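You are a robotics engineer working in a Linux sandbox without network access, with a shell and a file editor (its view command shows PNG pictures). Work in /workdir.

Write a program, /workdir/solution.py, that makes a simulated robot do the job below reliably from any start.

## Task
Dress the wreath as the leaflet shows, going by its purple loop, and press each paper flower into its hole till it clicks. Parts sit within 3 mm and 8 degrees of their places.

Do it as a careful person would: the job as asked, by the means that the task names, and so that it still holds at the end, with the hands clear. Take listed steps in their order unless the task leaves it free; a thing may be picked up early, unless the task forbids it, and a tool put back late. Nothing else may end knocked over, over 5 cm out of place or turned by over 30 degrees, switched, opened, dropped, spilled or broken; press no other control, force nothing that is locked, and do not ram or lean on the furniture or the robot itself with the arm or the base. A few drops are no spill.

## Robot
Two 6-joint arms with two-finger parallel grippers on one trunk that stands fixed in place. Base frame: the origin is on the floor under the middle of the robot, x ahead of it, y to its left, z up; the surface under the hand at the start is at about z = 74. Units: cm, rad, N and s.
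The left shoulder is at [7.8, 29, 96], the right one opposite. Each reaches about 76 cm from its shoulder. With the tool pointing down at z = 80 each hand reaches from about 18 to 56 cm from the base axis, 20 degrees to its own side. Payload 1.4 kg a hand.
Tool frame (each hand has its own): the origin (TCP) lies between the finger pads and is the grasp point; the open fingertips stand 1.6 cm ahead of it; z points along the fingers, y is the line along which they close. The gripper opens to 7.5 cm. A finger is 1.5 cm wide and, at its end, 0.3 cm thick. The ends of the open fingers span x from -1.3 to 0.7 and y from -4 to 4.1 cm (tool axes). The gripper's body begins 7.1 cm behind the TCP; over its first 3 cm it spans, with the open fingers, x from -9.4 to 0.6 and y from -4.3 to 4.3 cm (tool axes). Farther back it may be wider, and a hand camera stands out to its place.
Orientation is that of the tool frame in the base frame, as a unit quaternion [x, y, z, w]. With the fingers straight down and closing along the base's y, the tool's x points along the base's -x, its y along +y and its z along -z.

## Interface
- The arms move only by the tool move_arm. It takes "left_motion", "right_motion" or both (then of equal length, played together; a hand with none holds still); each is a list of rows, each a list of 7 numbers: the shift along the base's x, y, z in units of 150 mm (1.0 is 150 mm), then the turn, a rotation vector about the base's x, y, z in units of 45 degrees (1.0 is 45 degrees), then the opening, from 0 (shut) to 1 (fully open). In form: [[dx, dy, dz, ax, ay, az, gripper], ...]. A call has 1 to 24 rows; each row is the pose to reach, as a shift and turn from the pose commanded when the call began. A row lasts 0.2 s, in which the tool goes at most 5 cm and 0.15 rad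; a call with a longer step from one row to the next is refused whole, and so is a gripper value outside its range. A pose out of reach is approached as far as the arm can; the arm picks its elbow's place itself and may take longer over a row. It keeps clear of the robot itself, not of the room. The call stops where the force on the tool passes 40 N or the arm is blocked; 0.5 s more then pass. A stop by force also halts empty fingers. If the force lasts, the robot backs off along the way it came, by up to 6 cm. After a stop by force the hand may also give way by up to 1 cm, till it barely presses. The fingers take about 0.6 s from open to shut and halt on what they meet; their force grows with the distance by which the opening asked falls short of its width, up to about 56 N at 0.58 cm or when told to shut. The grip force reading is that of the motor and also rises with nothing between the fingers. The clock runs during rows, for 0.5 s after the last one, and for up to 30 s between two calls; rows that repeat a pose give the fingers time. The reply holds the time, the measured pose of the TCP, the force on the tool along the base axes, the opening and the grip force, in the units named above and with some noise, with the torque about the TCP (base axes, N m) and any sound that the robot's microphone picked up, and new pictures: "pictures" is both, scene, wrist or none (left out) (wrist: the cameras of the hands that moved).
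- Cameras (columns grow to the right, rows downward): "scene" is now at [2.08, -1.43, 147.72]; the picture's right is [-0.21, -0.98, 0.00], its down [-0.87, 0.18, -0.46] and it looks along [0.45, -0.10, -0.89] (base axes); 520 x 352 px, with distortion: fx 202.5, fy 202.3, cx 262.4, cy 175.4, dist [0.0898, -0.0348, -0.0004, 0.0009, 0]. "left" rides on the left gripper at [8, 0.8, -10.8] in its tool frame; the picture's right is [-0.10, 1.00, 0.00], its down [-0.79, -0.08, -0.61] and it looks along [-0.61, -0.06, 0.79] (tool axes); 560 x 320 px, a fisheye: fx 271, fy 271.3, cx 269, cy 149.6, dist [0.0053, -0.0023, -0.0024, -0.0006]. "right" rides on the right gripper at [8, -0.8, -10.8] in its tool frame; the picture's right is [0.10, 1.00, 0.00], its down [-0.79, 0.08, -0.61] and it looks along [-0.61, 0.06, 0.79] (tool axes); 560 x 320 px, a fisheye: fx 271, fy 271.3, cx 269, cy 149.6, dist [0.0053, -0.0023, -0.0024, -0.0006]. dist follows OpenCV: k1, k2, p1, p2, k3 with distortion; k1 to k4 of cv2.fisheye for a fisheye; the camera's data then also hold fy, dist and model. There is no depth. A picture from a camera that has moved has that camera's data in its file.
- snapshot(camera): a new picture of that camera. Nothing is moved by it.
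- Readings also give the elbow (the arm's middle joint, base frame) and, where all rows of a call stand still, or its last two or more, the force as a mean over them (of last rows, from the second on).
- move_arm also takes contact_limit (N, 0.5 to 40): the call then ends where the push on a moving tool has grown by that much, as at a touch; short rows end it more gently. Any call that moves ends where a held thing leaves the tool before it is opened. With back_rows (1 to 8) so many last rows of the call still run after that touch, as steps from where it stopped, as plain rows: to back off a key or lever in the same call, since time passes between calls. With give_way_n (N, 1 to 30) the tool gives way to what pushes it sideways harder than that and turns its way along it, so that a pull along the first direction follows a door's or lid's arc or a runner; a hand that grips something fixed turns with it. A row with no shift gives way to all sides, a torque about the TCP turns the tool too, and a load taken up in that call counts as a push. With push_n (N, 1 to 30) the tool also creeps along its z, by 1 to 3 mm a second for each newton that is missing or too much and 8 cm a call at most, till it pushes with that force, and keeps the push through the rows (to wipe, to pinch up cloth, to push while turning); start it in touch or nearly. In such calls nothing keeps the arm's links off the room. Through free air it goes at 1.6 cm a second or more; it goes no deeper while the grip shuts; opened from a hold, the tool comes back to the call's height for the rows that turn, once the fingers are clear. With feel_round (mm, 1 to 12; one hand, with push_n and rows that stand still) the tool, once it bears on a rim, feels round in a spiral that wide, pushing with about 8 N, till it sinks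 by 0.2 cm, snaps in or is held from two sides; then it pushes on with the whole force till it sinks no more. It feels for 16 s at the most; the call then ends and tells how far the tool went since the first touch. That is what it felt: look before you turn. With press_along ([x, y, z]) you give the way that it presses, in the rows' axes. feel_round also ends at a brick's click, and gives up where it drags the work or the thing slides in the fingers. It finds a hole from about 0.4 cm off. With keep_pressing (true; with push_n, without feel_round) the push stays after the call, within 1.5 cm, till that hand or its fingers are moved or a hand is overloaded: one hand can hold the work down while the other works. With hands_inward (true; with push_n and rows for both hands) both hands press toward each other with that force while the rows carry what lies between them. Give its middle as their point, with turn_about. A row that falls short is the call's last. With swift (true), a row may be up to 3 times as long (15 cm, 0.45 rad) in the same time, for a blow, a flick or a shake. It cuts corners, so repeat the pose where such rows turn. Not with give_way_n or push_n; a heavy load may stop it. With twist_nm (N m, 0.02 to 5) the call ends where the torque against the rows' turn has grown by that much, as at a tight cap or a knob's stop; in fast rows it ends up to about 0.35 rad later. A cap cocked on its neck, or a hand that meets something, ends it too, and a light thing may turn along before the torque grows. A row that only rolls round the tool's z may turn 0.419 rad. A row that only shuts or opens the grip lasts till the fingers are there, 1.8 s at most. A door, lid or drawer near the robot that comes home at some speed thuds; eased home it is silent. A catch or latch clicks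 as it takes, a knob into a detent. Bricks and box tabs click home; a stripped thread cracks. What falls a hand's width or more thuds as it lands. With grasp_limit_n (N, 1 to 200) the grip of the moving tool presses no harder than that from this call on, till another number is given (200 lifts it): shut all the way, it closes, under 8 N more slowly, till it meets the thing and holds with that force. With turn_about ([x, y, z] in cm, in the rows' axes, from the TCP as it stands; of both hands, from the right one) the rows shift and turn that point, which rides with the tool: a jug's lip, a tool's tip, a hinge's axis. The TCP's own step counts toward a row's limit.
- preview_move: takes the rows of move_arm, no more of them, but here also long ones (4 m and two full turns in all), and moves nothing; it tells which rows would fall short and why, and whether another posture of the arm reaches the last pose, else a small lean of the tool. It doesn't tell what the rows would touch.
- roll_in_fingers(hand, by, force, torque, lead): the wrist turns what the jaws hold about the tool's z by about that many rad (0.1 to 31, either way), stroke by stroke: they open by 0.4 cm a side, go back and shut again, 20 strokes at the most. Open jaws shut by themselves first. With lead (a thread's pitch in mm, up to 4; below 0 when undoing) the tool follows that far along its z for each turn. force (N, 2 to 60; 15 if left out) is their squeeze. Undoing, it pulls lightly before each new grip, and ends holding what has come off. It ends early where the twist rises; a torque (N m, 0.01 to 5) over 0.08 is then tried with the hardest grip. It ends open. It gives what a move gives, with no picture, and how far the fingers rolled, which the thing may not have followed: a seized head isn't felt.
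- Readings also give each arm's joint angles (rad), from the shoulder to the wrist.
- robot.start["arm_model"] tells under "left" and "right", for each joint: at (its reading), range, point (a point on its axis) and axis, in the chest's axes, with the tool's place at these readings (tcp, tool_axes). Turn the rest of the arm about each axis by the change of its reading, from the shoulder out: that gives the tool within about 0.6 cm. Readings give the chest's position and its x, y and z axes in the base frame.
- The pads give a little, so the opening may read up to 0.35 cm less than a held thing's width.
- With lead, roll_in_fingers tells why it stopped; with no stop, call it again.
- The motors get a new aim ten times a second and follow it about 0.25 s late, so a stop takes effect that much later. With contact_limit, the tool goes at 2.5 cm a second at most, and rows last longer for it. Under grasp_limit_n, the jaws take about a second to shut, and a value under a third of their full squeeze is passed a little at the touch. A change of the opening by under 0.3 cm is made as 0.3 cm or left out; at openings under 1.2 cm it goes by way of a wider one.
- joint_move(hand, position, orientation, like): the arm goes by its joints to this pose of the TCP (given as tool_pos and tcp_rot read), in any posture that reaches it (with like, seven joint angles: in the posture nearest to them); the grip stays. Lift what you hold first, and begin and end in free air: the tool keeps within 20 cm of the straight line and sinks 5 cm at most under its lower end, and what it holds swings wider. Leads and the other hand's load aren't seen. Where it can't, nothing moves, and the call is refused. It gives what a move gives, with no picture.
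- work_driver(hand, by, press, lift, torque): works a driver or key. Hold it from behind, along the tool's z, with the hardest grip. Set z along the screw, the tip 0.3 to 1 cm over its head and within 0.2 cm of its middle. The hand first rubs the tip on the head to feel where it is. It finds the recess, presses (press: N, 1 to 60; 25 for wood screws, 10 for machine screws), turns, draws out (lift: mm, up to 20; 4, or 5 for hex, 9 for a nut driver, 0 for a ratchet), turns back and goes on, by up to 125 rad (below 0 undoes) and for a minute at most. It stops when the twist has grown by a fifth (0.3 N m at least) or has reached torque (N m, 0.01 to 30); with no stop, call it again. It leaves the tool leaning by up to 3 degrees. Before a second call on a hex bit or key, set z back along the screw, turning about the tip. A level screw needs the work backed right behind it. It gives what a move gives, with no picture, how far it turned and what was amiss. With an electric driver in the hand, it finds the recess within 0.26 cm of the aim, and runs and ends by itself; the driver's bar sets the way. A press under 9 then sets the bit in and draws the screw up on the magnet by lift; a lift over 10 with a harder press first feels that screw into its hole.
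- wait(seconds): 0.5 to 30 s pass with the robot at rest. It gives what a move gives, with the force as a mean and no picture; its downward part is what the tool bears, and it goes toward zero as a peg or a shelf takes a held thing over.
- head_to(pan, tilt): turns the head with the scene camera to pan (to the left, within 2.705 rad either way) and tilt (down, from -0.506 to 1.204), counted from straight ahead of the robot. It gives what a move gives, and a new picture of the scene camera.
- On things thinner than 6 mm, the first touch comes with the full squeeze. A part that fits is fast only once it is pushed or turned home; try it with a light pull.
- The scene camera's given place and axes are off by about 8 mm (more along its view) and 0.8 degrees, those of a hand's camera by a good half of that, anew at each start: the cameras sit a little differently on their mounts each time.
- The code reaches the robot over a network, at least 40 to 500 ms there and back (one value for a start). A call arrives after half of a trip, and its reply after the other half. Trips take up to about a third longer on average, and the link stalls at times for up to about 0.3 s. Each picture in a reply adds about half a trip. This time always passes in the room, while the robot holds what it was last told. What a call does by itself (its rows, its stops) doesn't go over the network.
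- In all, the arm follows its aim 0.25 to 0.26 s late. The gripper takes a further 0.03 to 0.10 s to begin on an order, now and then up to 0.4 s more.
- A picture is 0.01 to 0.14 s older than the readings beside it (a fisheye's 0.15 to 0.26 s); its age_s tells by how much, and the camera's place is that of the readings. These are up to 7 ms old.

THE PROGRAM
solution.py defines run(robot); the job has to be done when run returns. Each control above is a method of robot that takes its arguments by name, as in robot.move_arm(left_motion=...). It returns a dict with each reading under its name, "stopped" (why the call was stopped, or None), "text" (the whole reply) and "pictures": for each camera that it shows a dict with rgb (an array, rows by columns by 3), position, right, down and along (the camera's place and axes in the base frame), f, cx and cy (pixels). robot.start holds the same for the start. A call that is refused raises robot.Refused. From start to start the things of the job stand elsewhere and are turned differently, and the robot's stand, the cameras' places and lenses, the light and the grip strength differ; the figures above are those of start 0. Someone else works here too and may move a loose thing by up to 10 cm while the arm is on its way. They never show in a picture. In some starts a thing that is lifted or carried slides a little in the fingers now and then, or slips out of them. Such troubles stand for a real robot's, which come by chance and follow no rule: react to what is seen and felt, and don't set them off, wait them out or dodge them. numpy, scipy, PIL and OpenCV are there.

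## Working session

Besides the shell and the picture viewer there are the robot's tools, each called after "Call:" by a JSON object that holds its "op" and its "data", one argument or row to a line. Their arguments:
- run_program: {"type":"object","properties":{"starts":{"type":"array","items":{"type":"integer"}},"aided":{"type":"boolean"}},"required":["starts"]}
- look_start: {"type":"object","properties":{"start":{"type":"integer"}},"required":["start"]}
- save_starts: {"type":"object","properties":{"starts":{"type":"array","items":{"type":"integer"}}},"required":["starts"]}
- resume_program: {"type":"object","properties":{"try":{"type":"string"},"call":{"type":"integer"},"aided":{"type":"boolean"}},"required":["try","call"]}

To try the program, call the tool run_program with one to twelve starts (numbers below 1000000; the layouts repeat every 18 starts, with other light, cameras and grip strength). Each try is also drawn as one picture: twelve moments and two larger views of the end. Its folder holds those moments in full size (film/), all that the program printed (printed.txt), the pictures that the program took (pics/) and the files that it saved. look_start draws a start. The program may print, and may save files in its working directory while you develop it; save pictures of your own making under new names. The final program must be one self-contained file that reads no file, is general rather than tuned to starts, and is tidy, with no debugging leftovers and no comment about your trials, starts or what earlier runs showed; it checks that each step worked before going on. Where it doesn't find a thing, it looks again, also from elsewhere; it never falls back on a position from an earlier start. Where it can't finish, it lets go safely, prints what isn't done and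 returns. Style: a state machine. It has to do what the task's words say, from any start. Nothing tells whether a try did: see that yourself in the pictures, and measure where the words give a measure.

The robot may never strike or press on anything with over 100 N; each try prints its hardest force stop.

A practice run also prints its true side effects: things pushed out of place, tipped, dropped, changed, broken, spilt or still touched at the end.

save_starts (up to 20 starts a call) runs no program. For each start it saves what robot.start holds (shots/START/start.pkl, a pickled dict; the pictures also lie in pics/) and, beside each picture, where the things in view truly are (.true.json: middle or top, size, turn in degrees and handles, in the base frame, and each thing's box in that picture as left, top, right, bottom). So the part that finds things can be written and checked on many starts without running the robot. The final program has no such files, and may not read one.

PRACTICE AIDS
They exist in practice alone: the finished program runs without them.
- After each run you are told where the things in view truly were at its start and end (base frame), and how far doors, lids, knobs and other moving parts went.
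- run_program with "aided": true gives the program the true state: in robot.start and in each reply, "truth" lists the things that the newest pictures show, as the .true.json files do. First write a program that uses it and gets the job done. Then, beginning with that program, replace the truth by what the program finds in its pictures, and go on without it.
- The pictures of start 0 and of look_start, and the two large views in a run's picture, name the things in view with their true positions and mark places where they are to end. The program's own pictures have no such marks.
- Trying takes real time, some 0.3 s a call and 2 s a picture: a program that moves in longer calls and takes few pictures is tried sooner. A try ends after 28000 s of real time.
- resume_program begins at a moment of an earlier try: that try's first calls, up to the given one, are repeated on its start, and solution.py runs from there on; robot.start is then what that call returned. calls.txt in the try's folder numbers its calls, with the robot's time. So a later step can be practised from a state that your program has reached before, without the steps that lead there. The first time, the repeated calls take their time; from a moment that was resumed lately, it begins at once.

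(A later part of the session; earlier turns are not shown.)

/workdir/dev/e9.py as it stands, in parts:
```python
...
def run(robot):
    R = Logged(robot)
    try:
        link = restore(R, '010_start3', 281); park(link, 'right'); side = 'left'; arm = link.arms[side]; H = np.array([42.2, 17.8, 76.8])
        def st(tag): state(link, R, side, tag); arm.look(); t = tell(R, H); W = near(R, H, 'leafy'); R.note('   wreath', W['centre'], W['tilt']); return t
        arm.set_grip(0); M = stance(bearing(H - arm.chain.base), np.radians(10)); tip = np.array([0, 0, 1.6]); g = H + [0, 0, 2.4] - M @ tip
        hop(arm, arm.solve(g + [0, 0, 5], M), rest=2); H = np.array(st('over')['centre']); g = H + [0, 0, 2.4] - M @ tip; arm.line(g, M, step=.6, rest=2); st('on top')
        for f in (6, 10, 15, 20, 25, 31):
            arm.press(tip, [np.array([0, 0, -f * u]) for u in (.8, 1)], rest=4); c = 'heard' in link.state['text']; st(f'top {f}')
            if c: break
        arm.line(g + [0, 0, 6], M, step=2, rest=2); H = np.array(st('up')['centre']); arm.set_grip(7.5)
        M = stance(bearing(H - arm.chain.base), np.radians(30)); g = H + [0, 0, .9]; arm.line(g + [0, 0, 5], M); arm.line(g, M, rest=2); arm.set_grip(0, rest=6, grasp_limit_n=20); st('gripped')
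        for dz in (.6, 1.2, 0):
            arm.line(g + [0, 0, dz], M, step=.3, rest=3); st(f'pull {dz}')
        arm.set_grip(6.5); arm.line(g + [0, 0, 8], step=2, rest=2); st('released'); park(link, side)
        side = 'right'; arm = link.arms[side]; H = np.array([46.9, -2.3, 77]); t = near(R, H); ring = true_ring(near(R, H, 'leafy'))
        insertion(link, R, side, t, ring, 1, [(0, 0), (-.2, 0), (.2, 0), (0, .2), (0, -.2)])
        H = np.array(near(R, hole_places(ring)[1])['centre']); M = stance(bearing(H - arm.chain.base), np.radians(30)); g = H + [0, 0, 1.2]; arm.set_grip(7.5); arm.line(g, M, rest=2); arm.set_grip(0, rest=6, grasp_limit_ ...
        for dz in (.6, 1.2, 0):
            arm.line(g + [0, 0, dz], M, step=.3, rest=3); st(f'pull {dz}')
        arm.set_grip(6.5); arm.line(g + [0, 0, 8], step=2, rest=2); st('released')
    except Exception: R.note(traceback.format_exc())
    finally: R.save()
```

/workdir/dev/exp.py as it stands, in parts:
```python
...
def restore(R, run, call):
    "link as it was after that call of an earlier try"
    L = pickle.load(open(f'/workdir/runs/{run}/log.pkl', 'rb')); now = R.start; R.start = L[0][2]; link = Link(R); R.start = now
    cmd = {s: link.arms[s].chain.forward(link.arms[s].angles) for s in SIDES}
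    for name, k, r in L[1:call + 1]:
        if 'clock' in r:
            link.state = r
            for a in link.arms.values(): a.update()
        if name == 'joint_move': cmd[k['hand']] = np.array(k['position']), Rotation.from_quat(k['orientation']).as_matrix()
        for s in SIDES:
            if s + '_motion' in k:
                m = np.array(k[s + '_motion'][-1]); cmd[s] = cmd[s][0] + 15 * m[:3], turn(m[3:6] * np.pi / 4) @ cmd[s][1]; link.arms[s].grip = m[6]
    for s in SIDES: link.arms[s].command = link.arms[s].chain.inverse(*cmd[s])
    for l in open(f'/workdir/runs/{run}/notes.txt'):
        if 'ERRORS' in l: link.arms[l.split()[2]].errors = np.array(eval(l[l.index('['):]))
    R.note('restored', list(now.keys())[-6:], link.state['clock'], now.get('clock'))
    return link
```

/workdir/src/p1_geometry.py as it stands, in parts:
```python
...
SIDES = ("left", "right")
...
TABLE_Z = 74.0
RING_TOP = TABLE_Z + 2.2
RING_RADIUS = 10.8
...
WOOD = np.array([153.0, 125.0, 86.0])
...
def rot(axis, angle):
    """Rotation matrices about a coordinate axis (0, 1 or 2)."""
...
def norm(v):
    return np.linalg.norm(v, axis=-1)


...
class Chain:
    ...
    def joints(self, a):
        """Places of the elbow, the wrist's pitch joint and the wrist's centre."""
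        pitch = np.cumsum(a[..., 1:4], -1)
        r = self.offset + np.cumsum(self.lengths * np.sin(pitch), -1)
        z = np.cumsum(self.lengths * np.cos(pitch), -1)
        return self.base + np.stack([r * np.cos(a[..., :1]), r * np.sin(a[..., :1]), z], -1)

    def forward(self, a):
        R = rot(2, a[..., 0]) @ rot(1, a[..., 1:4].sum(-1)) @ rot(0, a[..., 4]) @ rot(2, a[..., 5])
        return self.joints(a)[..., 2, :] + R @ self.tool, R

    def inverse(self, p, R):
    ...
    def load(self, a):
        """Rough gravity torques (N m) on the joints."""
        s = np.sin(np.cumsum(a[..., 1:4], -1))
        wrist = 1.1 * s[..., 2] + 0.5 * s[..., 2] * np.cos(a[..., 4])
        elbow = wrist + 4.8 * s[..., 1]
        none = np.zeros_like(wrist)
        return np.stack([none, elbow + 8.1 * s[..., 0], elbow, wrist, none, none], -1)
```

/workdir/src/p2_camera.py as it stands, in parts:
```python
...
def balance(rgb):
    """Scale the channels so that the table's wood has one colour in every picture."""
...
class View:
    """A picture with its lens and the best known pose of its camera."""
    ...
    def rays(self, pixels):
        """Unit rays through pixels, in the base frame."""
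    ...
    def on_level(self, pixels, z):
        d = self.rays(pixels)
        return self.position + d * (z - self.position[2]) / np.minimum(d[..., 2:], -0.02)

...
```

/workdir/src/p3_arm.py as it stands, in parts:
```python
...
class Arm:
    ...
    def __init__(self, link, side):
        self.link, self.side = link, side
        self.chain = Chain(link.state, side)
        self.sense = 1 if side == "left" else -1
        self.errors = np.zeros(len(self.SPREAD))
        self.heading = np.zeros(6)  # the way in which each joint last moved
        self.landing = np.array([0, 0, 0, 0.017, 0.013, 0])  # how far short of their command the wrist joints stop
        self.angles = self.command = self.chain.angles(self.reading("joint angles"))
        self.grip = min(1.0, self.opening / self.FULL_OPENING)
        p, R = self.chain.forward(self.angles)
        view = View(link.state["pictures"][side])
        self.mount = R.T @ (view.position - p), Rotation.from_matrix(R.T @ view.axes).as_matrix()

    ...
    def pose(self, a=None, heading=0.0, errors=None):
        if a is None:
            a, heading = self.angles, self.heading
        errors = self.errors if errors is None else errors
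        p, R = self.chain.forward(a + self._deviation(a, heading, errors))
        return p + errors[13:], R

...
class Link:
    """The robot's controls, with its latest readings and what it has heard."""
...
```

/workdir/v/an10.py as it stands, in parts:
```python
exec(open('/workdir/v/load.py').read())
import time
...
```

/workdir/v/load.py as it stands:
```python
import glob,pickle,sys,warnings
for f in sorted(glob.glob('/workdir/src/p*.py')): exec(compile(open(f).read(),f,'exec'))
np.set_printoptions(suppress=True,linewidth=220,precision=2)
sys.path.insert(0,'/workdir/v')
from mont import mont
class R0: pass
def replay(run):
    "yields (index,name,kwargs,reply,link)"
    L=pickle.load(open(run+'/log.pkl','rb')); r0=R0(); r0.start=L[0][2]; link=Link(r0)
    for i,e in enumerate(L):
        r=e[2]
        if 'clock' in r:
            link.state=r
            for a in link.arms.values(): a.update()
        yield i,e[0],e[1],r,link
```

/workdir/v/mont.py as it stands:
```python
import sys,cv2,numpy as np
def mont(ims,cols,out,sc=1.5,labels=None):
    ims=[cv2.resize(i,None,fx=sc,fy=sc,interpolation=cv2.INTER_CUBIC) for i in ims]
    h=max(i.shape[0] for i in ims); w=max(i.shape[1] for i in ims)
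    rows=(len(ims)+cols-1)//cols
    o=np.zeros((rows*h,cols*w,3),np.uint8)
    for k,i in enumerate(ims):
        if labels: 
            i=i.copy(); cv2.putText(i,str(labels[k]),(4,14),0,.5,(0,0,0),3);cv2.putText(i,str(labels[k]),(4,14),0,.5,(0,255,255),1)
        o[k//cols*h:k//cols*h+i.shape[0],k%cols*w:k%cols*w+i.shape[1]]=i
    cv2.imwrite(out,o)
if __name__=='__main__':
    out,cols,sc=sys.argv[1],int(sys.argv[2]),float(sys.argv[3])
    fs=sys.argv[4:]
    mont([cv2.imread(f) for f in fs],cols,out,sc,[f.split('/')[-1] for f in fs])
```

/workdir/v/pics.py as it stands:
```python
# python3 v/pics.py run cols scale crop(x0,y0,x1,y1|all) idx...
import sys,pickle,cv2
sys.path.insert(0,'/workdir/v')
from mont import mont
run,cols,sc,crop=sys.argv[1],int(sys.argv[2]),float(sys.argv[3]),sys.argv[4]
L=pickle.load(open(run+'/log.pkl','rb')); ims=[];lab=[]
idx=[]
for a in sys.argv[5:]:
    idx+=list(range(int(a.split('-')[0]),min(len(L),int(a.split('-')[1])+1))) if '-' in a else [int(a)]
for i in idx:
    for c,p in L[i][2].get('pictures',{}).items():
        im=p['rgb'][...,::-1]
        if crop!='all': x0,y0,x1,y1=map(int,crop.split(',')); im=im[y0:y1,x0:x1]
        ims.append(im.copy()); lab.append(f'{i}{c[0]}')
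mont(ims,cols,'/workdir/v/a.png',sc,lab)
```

View /workdir/v/a.png

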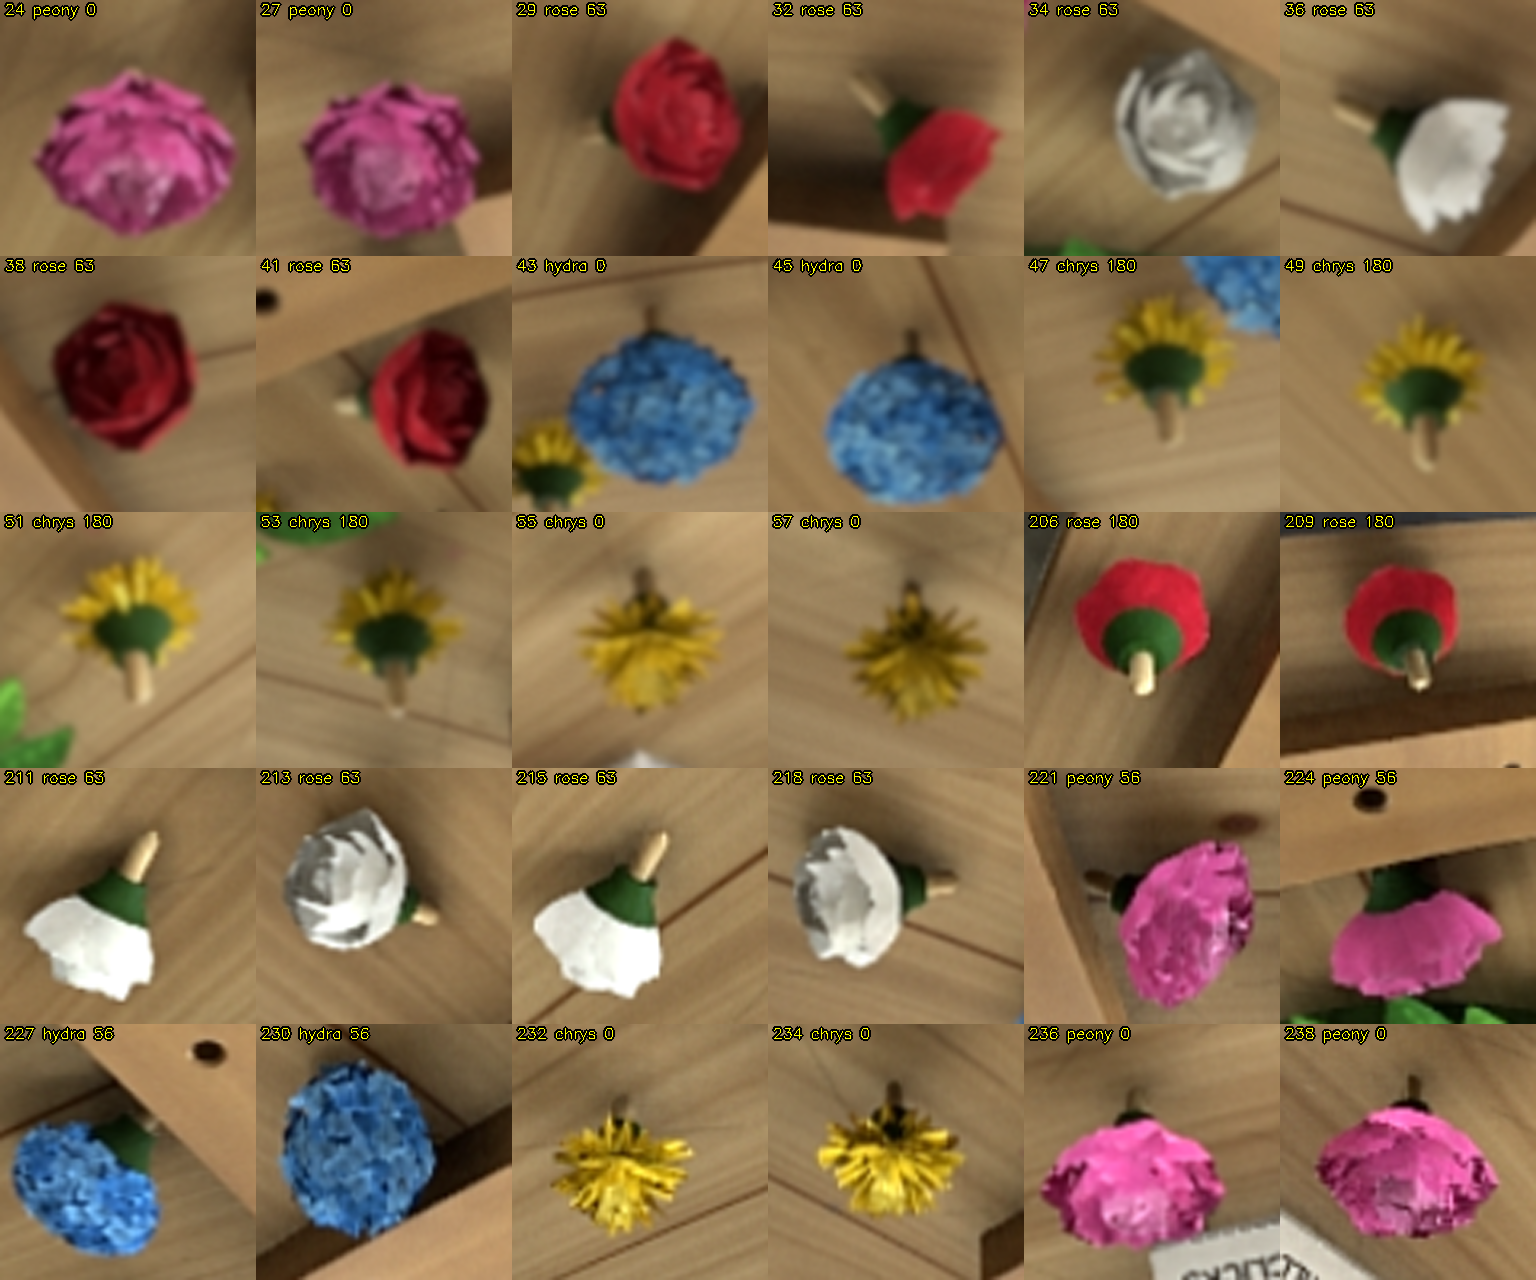

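View /workdir/v/b.png

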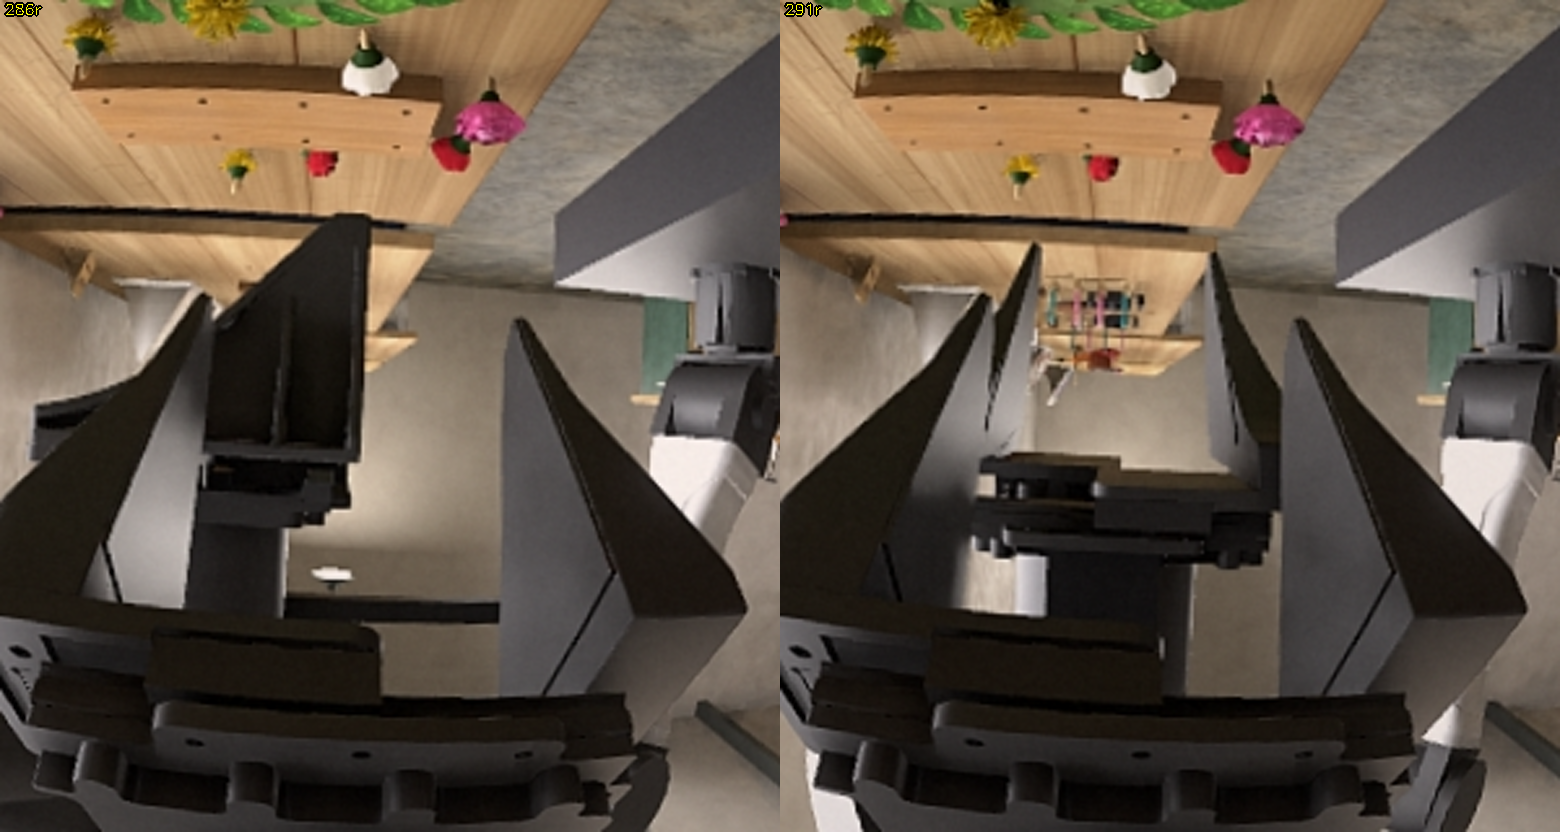

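```bash
cd /workdir; python3 - <<'E'
exec(open('/workdir/v/load.py').read())
import re
run='010_start3'
N=open(f'/workdir/runs/{run}/notes.txt').read().split('\n')
E={l.split()[2]:np.array(eval(l[l.index('['):])) for l in N if 'ERRORS' in l}
for i,name,k,r,link in replay('/workdir/runs/'+run):
    for s in SIDES: link.arms[s].errors=E[s]
    if i in (286,291):
        v=View(r['pictures']['right'],link.arms['right']); p,M=link.arms['left'].pose(); c=M.T@(v.position-p); print('cam in tool',c,'opening',link.arms['left'].opening)
        def on(px,ax,val):
            d=M.T@v.rays(np.array([130+px[0]/2.6,px[1]/2.6])); return c+d*(val-c[ax])/d[ax]
        if i==286:
            for px,y in [((335,215),-3.5),((370,215),-3.5),((215,325),-3.5),((207,455),-5),((358,460),-5),((352,505),-4.5),((205,525),-4.5),((190,530),0),((285,530),0),((500,600),0),((500,622),0)]: print(px,on(px,1,y))
        else:
            for px,x in [((433,253),-1.3),((256,245),-1.3),((500,395),-7),((500,510),-7),((490,565),-7),((195,555),-7),((205,460),-7),((265,560),-4.4),((385,560),-4.4)]: print(px,on(px,0,x))
O=pickle.load(open('/workdir/runs/011_start3/preview.pkl','rb'))
rows=[]
for side,p,M,t in O:
    arm=link.arms[side]; cam=p+M@arm.mount[0]; a=arm.chain.inverse(p,M)
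    if t.startswith('every'): rows.append((0,side,p,M,cam,a))
    elif 'row 5 (row 5: the arm would meet' in t: rows.append((1,side,p,M,cam,a,t))
print(len(rows),sum(r[0] for r in rows))
import collections
print(collections.Counter(re.sub(r'[-\d.]+','#',o[3])[:110].split(':',2)[-1] for o in O).most_common(12))
def feats(r):
    _,side,p,M,cam,a=r[:6]; J=link.arms[side].chain.joints(a); return np.r_[p,cam,J[2],J[1]]
for r in sorted([r for r in rows if r[0]],key=lambda r:-min(r[4][0],feats(r)[6]))[:22]: print('hit',r[1],feats(r).round(0),re.search(r'short by ([\d.]+)',r[6]).group(1))
for r in sorted([r for r in rows if not r[0]],key=lambda r:min(r[4][0],feats(r)[6]))[:14]: print('ok ',r[1],feats(r).round(0))
E
```

```text
cam in tool [ -0.23 -25.64  -4.28] opening 6.47
(335, 215) [-0.34 -3.5   1.44]
(370, 215) [ 0.78 -3.5   1.52]
(215, 325) [-3.91 -3.5  -2.34]
(207, 455) [-3.67 -5.   -6.32]
(358, 460) [ 0.8  -5.   -6.18]
(352, 505) [ 0.73 -4.5  -7.61]
(205, 525) [-3.72 -4.5  -8.53]
(190, 530) [-5.03  0.   -9.67]
(285, 530) [-1.48  0.   -9.4 ]
(500, 600) [  6.82   0.   -11.8 ]
(500, 622) [  6.91   0.   -12.7 ]
cam in tool [-26.41  -0.38  -4.18] opening 6.47
(433, 253) [-1.3  -3.39  1.35]
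(256, 245) [-1.3   3.06  1.3 ]
(500, 395) [-7.   -4.79 -3.8 ]
(500, 510) [-7.   -4.98 -7.04]
(490, 565) [-7.   -4.81 -8.64]
(195, 555) [-7.    3.57 -8.77]
(205, 460) [-7.    3.36 -6.03]
(265, 560) [-4.4   1.82 -9.37]
(385, 560) [-4.4  -1.99 -9.17]
275 62
[('every row is in reach', 213), (' joint # at its end (# is at the shoulder); short by # cm and # r', 39), (" the arm would meet the robot's body; short by # cm and # rad; no cl", 35), (' joint # at its end (# is at the shoulder); short by # cm and # ra', 25), (" the arm would meet the robot's body; short by # cm and # rad; no cle", 22), (' joint # at its end (# is at the shoulder); short by # cm and #', 10), (' joint # at its end (# is at the shoulder); short by # cm and ', 10), (" the arm would meet the robot's body; short by # cm and # rad; no", 10), (" the arm would meet the robot's body; short by # cm and # rad; no ", 9), (' joint # at its end (# is at the shoulder); short by # cm and # rad;', 9), (' joint # at its end (# is at the shoulder); short by # cm and # rad; ', 8), (" the arm would meet the robot's body; short by # cm and # rad; anothe", 3)]
hit right [ 21.  -7.  76.  21. -12.  88.  21.   1.  92.  21.   2.  99.] 9.3
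hit right [ 23. -14.  78.  25. -19.  90.  21.  -7.  93.  21.  -6. 101.] 5.5
hit right [ 20. -16.  76.  19. -29.  81.  20. -22.  93.  17. -24.  99.] 9.6
hit left [ 20.   4.  76.  23.  11.  87.  19.   0.  93.  19.   0. 101.] 5.0
hit right [ 21. -13.  78.  19. -25.  81.  19. -20.  93.  16. -22. 100.] 7.1
hit right [ 31. -38.  76.  18. -41.  81.  25. -39.  93.  22. -38.  99.] 5.0
hit right [19. -5. 78. 18. -6. 91. 29.  2. 90. 31.  5. 97.] 9.1
hit left [ 30.   2.  78.  18.  -1.  84.  26.   1.  95.  25.   2. 102.] 2.3
hit right [ 18. -40.  84.  18. -42.  97.  22. -29.  96.  23. -29. 104.] 3.6
hit left [ 19.  23.  78.  18.  18.  90.  18.  32.  93.  18.  32. 100.] 6.2
hit right [ 28. -34.  76.  17. -33.  83.  26. -34.  94.  23. -33. 100.] 3.1
hit right [ 19. -11.  84.  17. -17.  96.  21.  -5. 100.  21.  -4. 107.] 3.6
hit right [ 19. -44.  84.  17. -46.  97.  29. -39.  97.  31. -40. 104.] 3.3
hit left [ 18.   6.  76.  17.  14.  87.  18.   2.  93.  18.   3. 101.] 6.2
hit left [ 19.  -9.  78.  17.   3.  83.  18.  -5.  95.  17.  -1. 101.] 4.1
hit right [ 16.  -8.  78.  19. -19.  85.  17. -10.  95.  16. -12. 102.] 9.5
hit left [ 27.  -7.  76.  17.  -6.  85.  27.  -7.  94.  27.  -6. 101.] 1.9
hit right [ 16.   1.  84.  16.   1.  97.  30.  -0.  95.  31.   2. 102.] 3.4
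hit right [ 22. -37.  78.  23. -35.  91.  16. -46.  91.  16. -48.  98.] 8.1
hit left [ 24.  20.  76.  16.  25.  86.  25.  19.  94.  24.  20. 101.] 1.0
hit right [ 16. -16.  78.  18. -23.  89.  15. -10.  94.  16. -10. 102.] 9.6
hit right [ 18.   2.  84.  15.   4.  97.  23.  -7.  97.  22.  -8. 105.] 3.5
ok  left [ 15.  -4.  90.   2.  -5.  94.   9.  -5. 106.   9.  -5. 113.]
ok  left [ 15.  47.  78.   2.  50.  81.   7.  48.  93.   7.  49. 101.]
ok  right [ 15.   2.  90.   5.  -0.  99.  15.   2. 107.  15.   2. 115.]
ok  right [ 18. -47.  90.   6. -52.  95.  13. -49. 106.  13. -49. 114.]
ok  left [ 14.  47.  78.   7.  49.  89.  19.  47.  95.  19.  47. 102.]
ok  left [20. 49. 76.  7. 48. 79. 12. 48. 92. 11. 46. 99.]
ok  left [ 19.  44.  90.  18.  43. 103.   7.  51. 100.   8.  54. 107.]
ok  right [ 18. -45.  90.   8. -39.  96.  15. -44. 107.  14. -41. 114.]
ok  left [ 20.  50.  90.  21.  49. 103.   8.  53. 102.   8.  54. 109.]
ok  left [ 16.  18.  90.   8.  11.  98.  16.  18. 107.  16.  18. 115.]
ok  left [ 22.   2.  84.  10.   6.  89.  17.   3. 101.  16.   6. 108.]
ok  left [ 18.  44.  90.  23.  43. 102.  10.  45. 105.  10.  45. 113.]
ok  right [ 24. -50.  76.  11. -50.  78.  15. -49.  91.  14. -47.  98.]
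ok  right [ 22. -39.  84.  11. -38.  90.  19. -39. 101.  17. -37. 108.]
```

```bash
cd /workdir; cat > v/an16.py <<'E'
exec(open('/workdir/v/load.py').read())
r=R0(); r.start=pickle.load(open('/workdir/shots/3/start.pkl','rb')); link=Link(r)
FINGER=np.array([[.5,1.4,.2],[-.3,1.4,.2],[.45,0,.35],[-.5,0,.35],[-1.5,0,.35],[.3,-1.5,.55],[-1.3,-1.5,.55],[-2.7,-1.5,.55],[.1,-3.2,.75],[-2.1,-3.2,.75],[-4.1,-3.2,.75],[0,-5.5,.9],[-3,-5.5,.9],[-6.2,-5.5,.9]])
PALM=np.array([[x,y,-8.5,1.6] for x in (-.8,-4.4,-7.8) for y in (-3,3)]+[[-4.4,0,-12,3],[-4.4,0,-16.6,4],[3.5,0,-12,1]])
def spheres(arm,a,o=7.5):
    p,M=arm.chain.forward(a); F=np.vstack([np.c_[FINGER[:,0],s*(o/2+FINGER[:,2]),FINGER[:,1:]] for s in (1,-1)]+[PALM,[8.7,.8*arm.sense,-11.7,2]])
    J=arm.chain.joints(a); ax=(rot(2,a[0])@rot(1,a[1:4].sum()))[:,0]
    return np.vstack([np.c_[p+F[:,:3]@M.T,F[:,3]],np.r_[J[2]-5.5*ax,3.2],np.r_[J[1],4]])
O=pickle.load(open('/workdir/runs/011_start3/preview.pkl','rb')); S=[];Y=[];K=[]
for side,p,M,t in O:
    arm=link.arms[side]
    if t.startswith('every') or 'row 5 (row 5: the arm would meet' in t: S.append(spheres(arm,arm.chain.inverse(p,M))); Y.append(not t.startswith('every')); K.append(t)
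S=np.array(S);Y=np.array(Y)
def d(X,W,Z):
    q=np.stack([S[...,0]-X,np.abs(S[...,1])-W,S[...,2]-Z],-1); return (norm(np.maximum(q,0))+np.minimum(q.max(-1),0)-S[...,3])
res=sorted((((d(X,W,Z).min(1)<0)!=Y).sum(),X,W,Z) for X in np.arange(14,20,.5) for W in np.arange(38,48,1.) for Z in np.arange(83,92,.5))
print(res[:10]); D=d(*res[0][1:]); m=D.min(1)
for i in np.where((m<0)!=Y)[0]: print(Y[i],m[i].round(1),D[i].argmin(),S[i,D[i].argmin()].round(1))
print(np.sort(m[Y])[-8:],np.sort(m[~Y])[:8])
E
python3 v/an16.py; python3 v/pics.py runs/010_start13 2 1.5 all 5-8
```

```text
[(np.int64(17), np.float64(16.0), np.float64(41.0), np.float64(85.0)), (np.int64(17), np.float64(16.0), np.float64(41.0), np.float64(85.5)), (np.int64(17), np.float64(16.5), np.float64(41.0), np.float64(85.0)), (np.int64(18), np.float64(15.0), np.float64(41.0), np.float64(85.0)), (np.int64(18), np.float64(15.0), np.float64(41.0), np.float64(85.5)), (np.int64(18), np.float64(15.5), np.float64(41.0), np.float64(84.5)), (np.int64(18), np.float64(15.5), np.float64(41.0), np.float64(85.0)), (np.int64(18), np.float64(15.5), np.float64(41.0), np.float64(85.5)), (np.int64(18), np.float64(16.0), np.float64(38.0), np.float64(85.0)), (np.int64(18), np.float64(16.0), np.float64(38.0), np.float64(85.5))]
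True 6.0 37 [13.9 27.9 93.   2. ]
True 1.5 8 [17.6 32.8 86.6  0.8]
True 0.2 37 [12.5 35.2 87.2  2. ]
False -1.4 19 [15.2  4.8 78.   0.6]
False -0.7 16 [15.7 33.5 84.   0.4]
False -1.8 14 [14.4  2.1 75.5  0.2]
True 4.9 0 [19.6 38.9 88.5  0.2]
False -0.1 37 [17.9  6.9 81.8  2. ]
False -0.4 19 [15.8 33.2 85.2  0.6]
False -0.9 25 [15.9 41.  81.8  0.9]
False -1.8 15 [14.4 33.  82.7  0.2]
True 3.5 22 [19.8 16.8 87.   0.8]
False -0.5 8 [16.3 21.2 80.7  0.8]
False -0.2 37 [17.8  8.3 82.7  2. ]
True 0.5 5 [ 17.  -24.1  85.3   0.6]
True 4.4 37 [ 10.9 -24.2  91.4   2. ]
True 0.0 0 [ 16.1 -41.2  82.9   0.2]
[0.05 0.21 0.45 1.52 3.5  4.36 4.86 6.03] [-1.83 -1.8  -1.39 -0.94 -0.67 -0.49 -0.35 -0.15]
```

View /workdir/v/a.png

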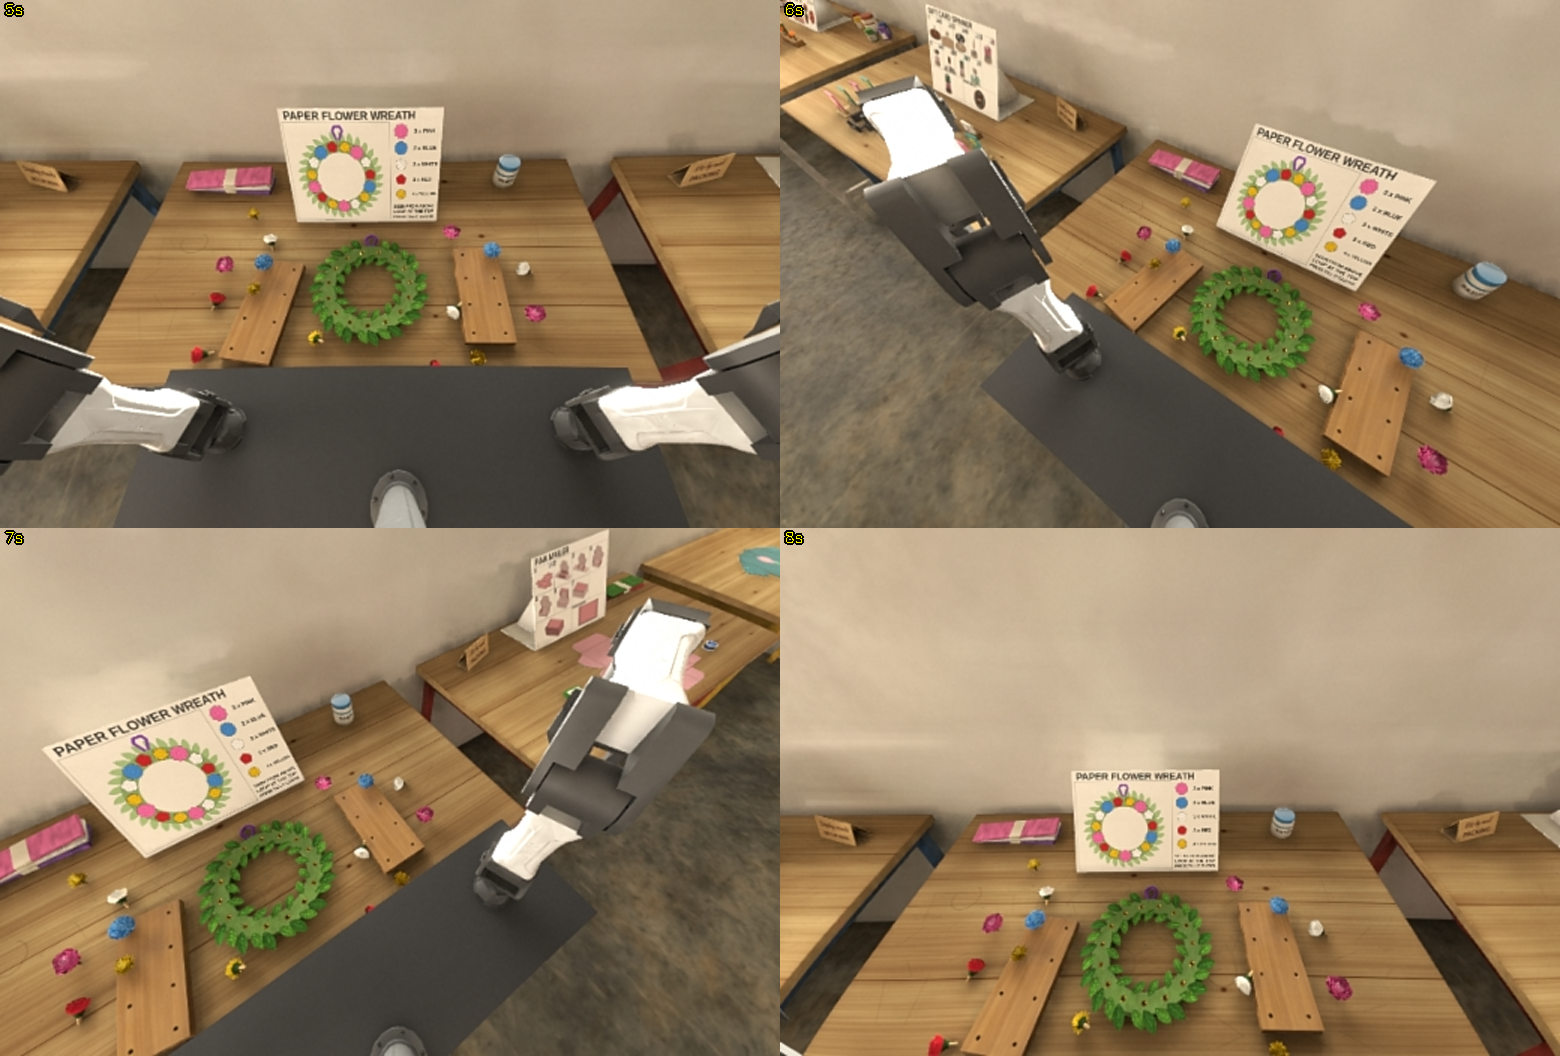

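```bash
cd /workdir; cat >> v/an16.py <<'E'
for i,name,k,r,l2 in replay('/workdir/runs/010_start13'):
    if i==5:
        v=View(r['pictures']['scene'])
        for z in (85,87,89): print(z,v.on_level(np.array([[172,370],[630,370],[400,366]])/1.5,z).ravel())
N=open(f'/workdir/runs/010_start3/notes.txt').read().split('\n')
E={l.split()[2]:np.array(eval(l[l.index('['):])) for l in N if 'ERRORS' in l}
for i,name,k,r,l2 in replay('/workdir/runs/010_start3'):
    if i==286:
        l2.arms['right'].errors=E['right']; v=View(r['pictures']['right'],l2.arms['right'])
        for px in [(556,215),(557,287)]:
            dd=v.rays(np.array([130+px[0]/2.6,px[1]/2.6])); print([v.position+dd*(y-v.position[1])/dd[1] for y in (38,40,42)])
def d(X,W,Z,Z0,Rr):
    q=np.stack([S[...,0]-X,np.abs(S[...,1])-W,np.maximum(S[...,2]-Z,Z0-S[...,2])],-1); b=(norm(np.maximum(q,0))+np.minimum(q.max(-1),0)-S[...,3])
    q=np.stack([np.hypot(S[...,0]-6,np.abs(S[...,1])-30)-Rr,S[...,2]-100],-1); return np.minimum(b,norm(np.maximum(q,0))+np.minimum(q.max(-1),0)-S[...,3])
res=sorted((((d(X,W,Z,Z0,Rr).min(1)<0)!=Y).sum(),X,W,Z,Z0,Rr) for X in np.arange(13,19,.5).tolist() for W in range(38,44) for Z in range(84,91) for Z0 in (70,79,81,83) for Rr in (5,7))
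print(res[:6]); D=d(*res[0][1:]); m=D.min(1)
for i in np.where((m<0)!=Y)[0]: print(Y[i],m[i].round(1),D[i].argmin(),S[i,D[i].argmin()].round(1),K[i][60:130])
E
python3 v/an16.py | tail -24
```

```text
False -0.2 37 [17.8  8.3 82.7  2. ]
True 0.5 5 [ 17.  -24.1  85.3   0.6]
True 4.4 37 [ 10.9 -24.2  91.4   2. ]
True 0.0 0 [ 16.1 -41.2  82.9   0.2]
[0.05 0.21 0.45 1.52 3.5  4.36 4.86 6.03] [-1.83 -1.8  -1.39 -0.94 -0.67 -0.49 -0.35 -0.15]
85 [ 15.2   42.18  85.    15.25 -44.77  85.    15.36  -1.27  85.  ]
87 [ 14.8   40.84  87.    14.85 -43.35  87.    14.95  -1.23  87.  ]
89 [ 14.4   39.5   89.    14.45 -41.93  89.    14.55  -1.19  89.  ]
[array([17.97, 38.  , 81.55]), array([17.33, 40.  , 80.97]), array([16.68, 42.  , 80.38])]
[array([17.75, 38.  , 87.43]), array([17.1 , 40.  , 87.06]), array([16.45, 42.  , 86.7 ])]
[(np.int64(13), 15.5, 41, 85, 83, 7), (np.int64(13), 16.0, 38, 85, 83, 7), (np.int64(13), 16.0, 39, 85, 83, 7), (np.int64(13), 16.0, 40, 85, 83, 7), (np.int64(13), 16.0, 41, 85, 70, 7), (np.int64(13), 16.0, 41, 85, 83, 7)]
True 0.5 29 [17.6  7.6 85.   1.6]  the robot's body; short by 4.8 cm and 0.0 rad; another posture of the
False -0.2 16 [15.7 33.5 84.   0.4] 
False -0.2 19 [15.8 33.2 85.2  0.6] 
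False -1.6 27 [12.2 28.8 90.5  0.9] 
False -0.6 37 [14.3 31.6 96.9  2. ] 
True 0.2 19 [ 16.3 -19.8  85.1   0.6] t the robot's body; short by 1.6 cm and 0.0 rad; no clear posture reac
False -0.7 37 [  9.5 -37.5  90.8   2. ] 
True 2.3 11 [18.7  0.7 82.8  0.9] t the robot's body; short by 9.1 cm and 0.0 rad; another posture of th
True 0.3 11 [16.  -5.4 81.9  0.9] t the robot's body; short by 9.3 cm and 0.0 rad; no clear posture reac
True 0.5 37 [ 17.3 -41.6  81.4   2. ] t the robot's body; short by 5.0 cm and 0.0 rad; no clear posture reac
False -0.5 37 [  6.9 -38.4  96.9   2. ] 
True 0.4 0 [ 16.1 -41.2  82.9   0.2] t the robot's body; short by 3.3 cm and 0.0 rad; no clear posture reac
True 0.4 13 [16.5 -8.3 82.2  0.9] t the robot's body; short by 5.5 cm and 0.0 rad; no clear posture reac
```

```bash
cd /workdir; sed -i 's/^RING_TOP = TABLE_Z + 2.2/RING_TOP = TABLE_Z + 1.9/' src/p1_geometry.py; cat > v/an17.py <<'E'
exec(open('/workdir/v/load.py').read())
import json,collections
# chroma of blooms from the saved starts, by true boxes
D=collections.defaultdict(list)
for s in list(range(20))+[1000,54321]:
    st=pickle.load(open(f'/workdir/shots/{s}/start.pkl','rb'))
    for c in ('scene','left','right'):
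        rgb=balance(st['pictures'][c]['rgb']); T=json.load(open(f'/workdir/shots/{s}/pics/000_{c}.true.json'))['things']
        for t in T:
            if 'head' not in t['name'] or t['tilt']>70: continue
            l,u,r,d=t['box']; x,y=int((l+r)/2),int((u+d)/2); k=1 if c=='scene' else 3
            P=rgb[max(y-k,0):y+k+1,max(x-k,0):x+k+1].reshape(-1,3)
            if len(P)==0: continue
            m=np.median(P,0); n=t['name'][:5]
            if n=='rose ': n='red' if m[0]>2*m[1] else 'white'
            D[n,c=='scene'].append(P)
for k in sorted(D):
    P=np.vstack(D[k]); s=P.sum(1)+15; c=(P+5)/s[:,None]
    print(k,len(D[k]),'r',np.percentile(c[:,0],[10,25,50,75,90]),'b',np.percentile(c[:,2],[10,25,50,75,90]),'s',np.percentile(s,[10,50,90]).round())
print((WOOD+5)/(WOOD.sum()+15))
L=pickle.load(open('/workdir/runs/010_start13/log.pkl','rb')); rgb=balance(L[5][2]['pictures']['scene']['rgb'])
for n,(x,y) in dict(loop=(371,238),leaf=(325,290),band=(372,318),paper=(305,135),lleaf=(305,170),board=(485,300),board2=(265,320),plate=(300,420),wall=(200,100),jar=(508,160),stack=(210,180),floor=(70,290)).items():
    P=rgb[int(y/1.5)-1:int(y/1.5)+2,int(x/1.5)-1:int(x/1.5)+2].reshape(-1,3).mean(0); print(n,P.round(),((P+5)/(P.sum()+15)).round(3).tolist())
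E
python3 v/an17.py
```

```text
Traceback (most recent call last):
  File "/workdir/v/an17.py", line 11, in <module>
    l,u,r,d=t['box']; x,y=int((l+r)/2),int((u+d)/2); k=1 if c=='scene' else 3
            ~^^^^^^^
KeyError: 'box'
```

```bash
cd /workdir; python3 -c "
import json;print(json.load(open('shots/3/pics/000_scene.true.json'))['things'][:2]); print([k for k in json.load(open('shots/3/pics/000_scene.true.json'))])"; python3 - <<'E'
import json
d=json.load(open('/workdir/shots/3/pics/000_scene.true.json'))
print({k:str(v)[:200] for k,v in d.items() if k!='things'})
E
```

```text
[{'name': 'leafy wreath ring', 'centre': [43.5, 7.1, 75.2], 'size': [31.3, 33.3, 2.4], 'yaw': -90.0, 'tilt': 0, 'foot_top_z': [74.0, 76.4], 'box': [227, 121, 316, 201]}, {'name': 'peony head', 'centre': [25.5, 29.3, 76.5], 'size': [4.8, 4.8, 5.0], 'yaw': 165.0, 'tilt': 0, 'foot_top_z': [74.0, 79.0], 'box': [186, 182, 201, 197]}]
['time_s', 'things']
{'time_s': '0.0'}
```

```bash
cd /workdir; sed -i "s/if 'head' not in t\['name'\] or t\['tilt'\]>70: continue/if 'head' not in t['name'] or t['tilt']>70 or 'box' not in t: continue/" v/an17.py; python3 v/an17.py
```

```text
('chrys', False) 139 r [0.33 0.36 0.42 0.43 0.49] b [0.1  0.22 0.24 0.25 0.32] s [179. 346. 432.]
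('chrys', True) 75 r [0.46 0.47 0.49 0.52 0.54] b [0.05 0.08 0.11 0.13 0.15] s [205. 296. 418.]
('hydra', False) 73 r [0.21 0.33 0.4  0.42 0.43] b [0.22 0.24 0.25 0.32 0.46] s [194. 356. 444.]
('hydra', True) 39 r [0.17 0.18 0.2  0.21 0.22] b [0.45 0.46 0.47 0.49 0.51] s [293. 380. 471.]
('peony', False) 109 r [0.32 0.37 0.41 0.42 0.44] b [0.22 0.23 0.24 0.26 0.33] s [211. 364. 442.]
('peony', True) 59 r [0.42 0.43 0.45 0.47 0.49] b [0.32 0.32 0.33 0.33 0.34] s [313. 421. 535.]
('red', False) 61 r [0.53 0.62 0.66 0.69 0.72] b [0.16 0.17 0.19 0.2  0.22] s [139. 206. 279.]
('red', True) 45 r [0.57 0.61 0.65 0.67 0.7 ] b [0.16 0.18 0.19 0.2  0.21] s [157. 224. 283.]
('white', False) 132 r [0.33 0.35 0.41 0.42 0.43] b [0.22 0.23 0.24 0.26 0.32] s [198. 364. 472.]
('white', True) 61 r [0.33 0.34 0.34 0.35 0.38] b [0.24 0.31 0.32 0.32 0.33] s [198. 589. 765.]
[0.42 0.34 0.24]
loop [89. 59. 82.] [0.3840000033378601, 0.25999999046325684, 0.35499998927116394]
leaf [110. 143.  78.] [0.3319999873638153, 0.42899999022483826, 0.23999999463558197]
band [ 84. 124.  50.] [0.32600000500679016, 0.47200000286102295, 0.20100000500679016]
paper [253. 247. 237.] [0.3440000116825104, 0.33500000834465027, 0.32199999690055847]
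lleaf [179. 196. 134.] [0.35100001096725464, 0.382999986410141, 0.26600000262260437]
board [193. 149.  97.] [0.4359999895095825, 0.33899998664855957, 0.22499999403953552]
board2 [192. 148.  98.] [0.4359999895095825, 0.33799999952316284, 0.22699999809265137]
plate [74. 75. 76.] [0.328000009059906, 0.3330000042915344, 0.33899998664855957]
wall [205. 196. 185.] [0.3490000069141388, 0.33399999141693115, 0.3160000145435333]
jar [161. 188. 215.] [0.28700000047683716, 0.33399999141693115, 0.3799999952316284]
stack [215. 108. 152.] [0.4490000009536743, 0.23000000417232513, 0.32100000977516174]
floor [76. 70. 59.] [0.36800000071525574, 0.3409999907016754, 0.29100000858306885]
```

```bash
cd /workdir; cat > v/an18.py <<'E'
exec(open('/workdir/v/load.py').read())
TINTS = {"pink": (0.45, 0.33), "blue": (0.22, 0.45), "yellow": (0.50, 0.10), "red": (0.63, 0.20), "white": (0.335, 0.325),
         "purple": (0.33, 0.44), "green": (0.31, 0.21), "wood": (0.425, 0.225)}
def tints(rgb):
    total = rgb.sum(-1, keepdims=True) + 15
    chroma = (rgb[..., ::2] + 5) / total
    d = chroma[..., None, :] - np.array(list(TINTS.values()), np.float32)
    far = (d * d).sum(-1) + d.sum(-1) ** 2
    w = np.exp((far.min(-1, keepdims=True) - far) / 0.004)
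    return w / w.sum(-1, keepdims=True), total[...,0]
pal=np.array([[255,100,200],[40,120,255],[255,230,0],[255,0,0],[255,255,255],[130,0,200],[0,160,0],[90,60,30.]])
ims=[]
for run,idx in (('010_start3',(5,29,47,206,213,55)),('010_start13',(5,24))):
    L=pickle.load(open(f'/workdir/runs/{run}/log.pkl','rb'))
    for i in idx:
        for p in L[i][2].get('pictures',{}).values():
            rgb=cv2.GaussianBlur(balance(p['rgb']),(0,0),.6); w,s=tints(rgb); w[...,4]*=np.clip((s-200)/120,0,1); w[...,6]*=np.where(s<190,1.6,.6)
            ims.append(np.clip(w@pal,0,255).astype(np.uint8)[...,::-1].copy())
mont(ims,2,'/workdir/v/a.png',1.35)
E
python3 v/an18.py
```

```text
(no output)
```

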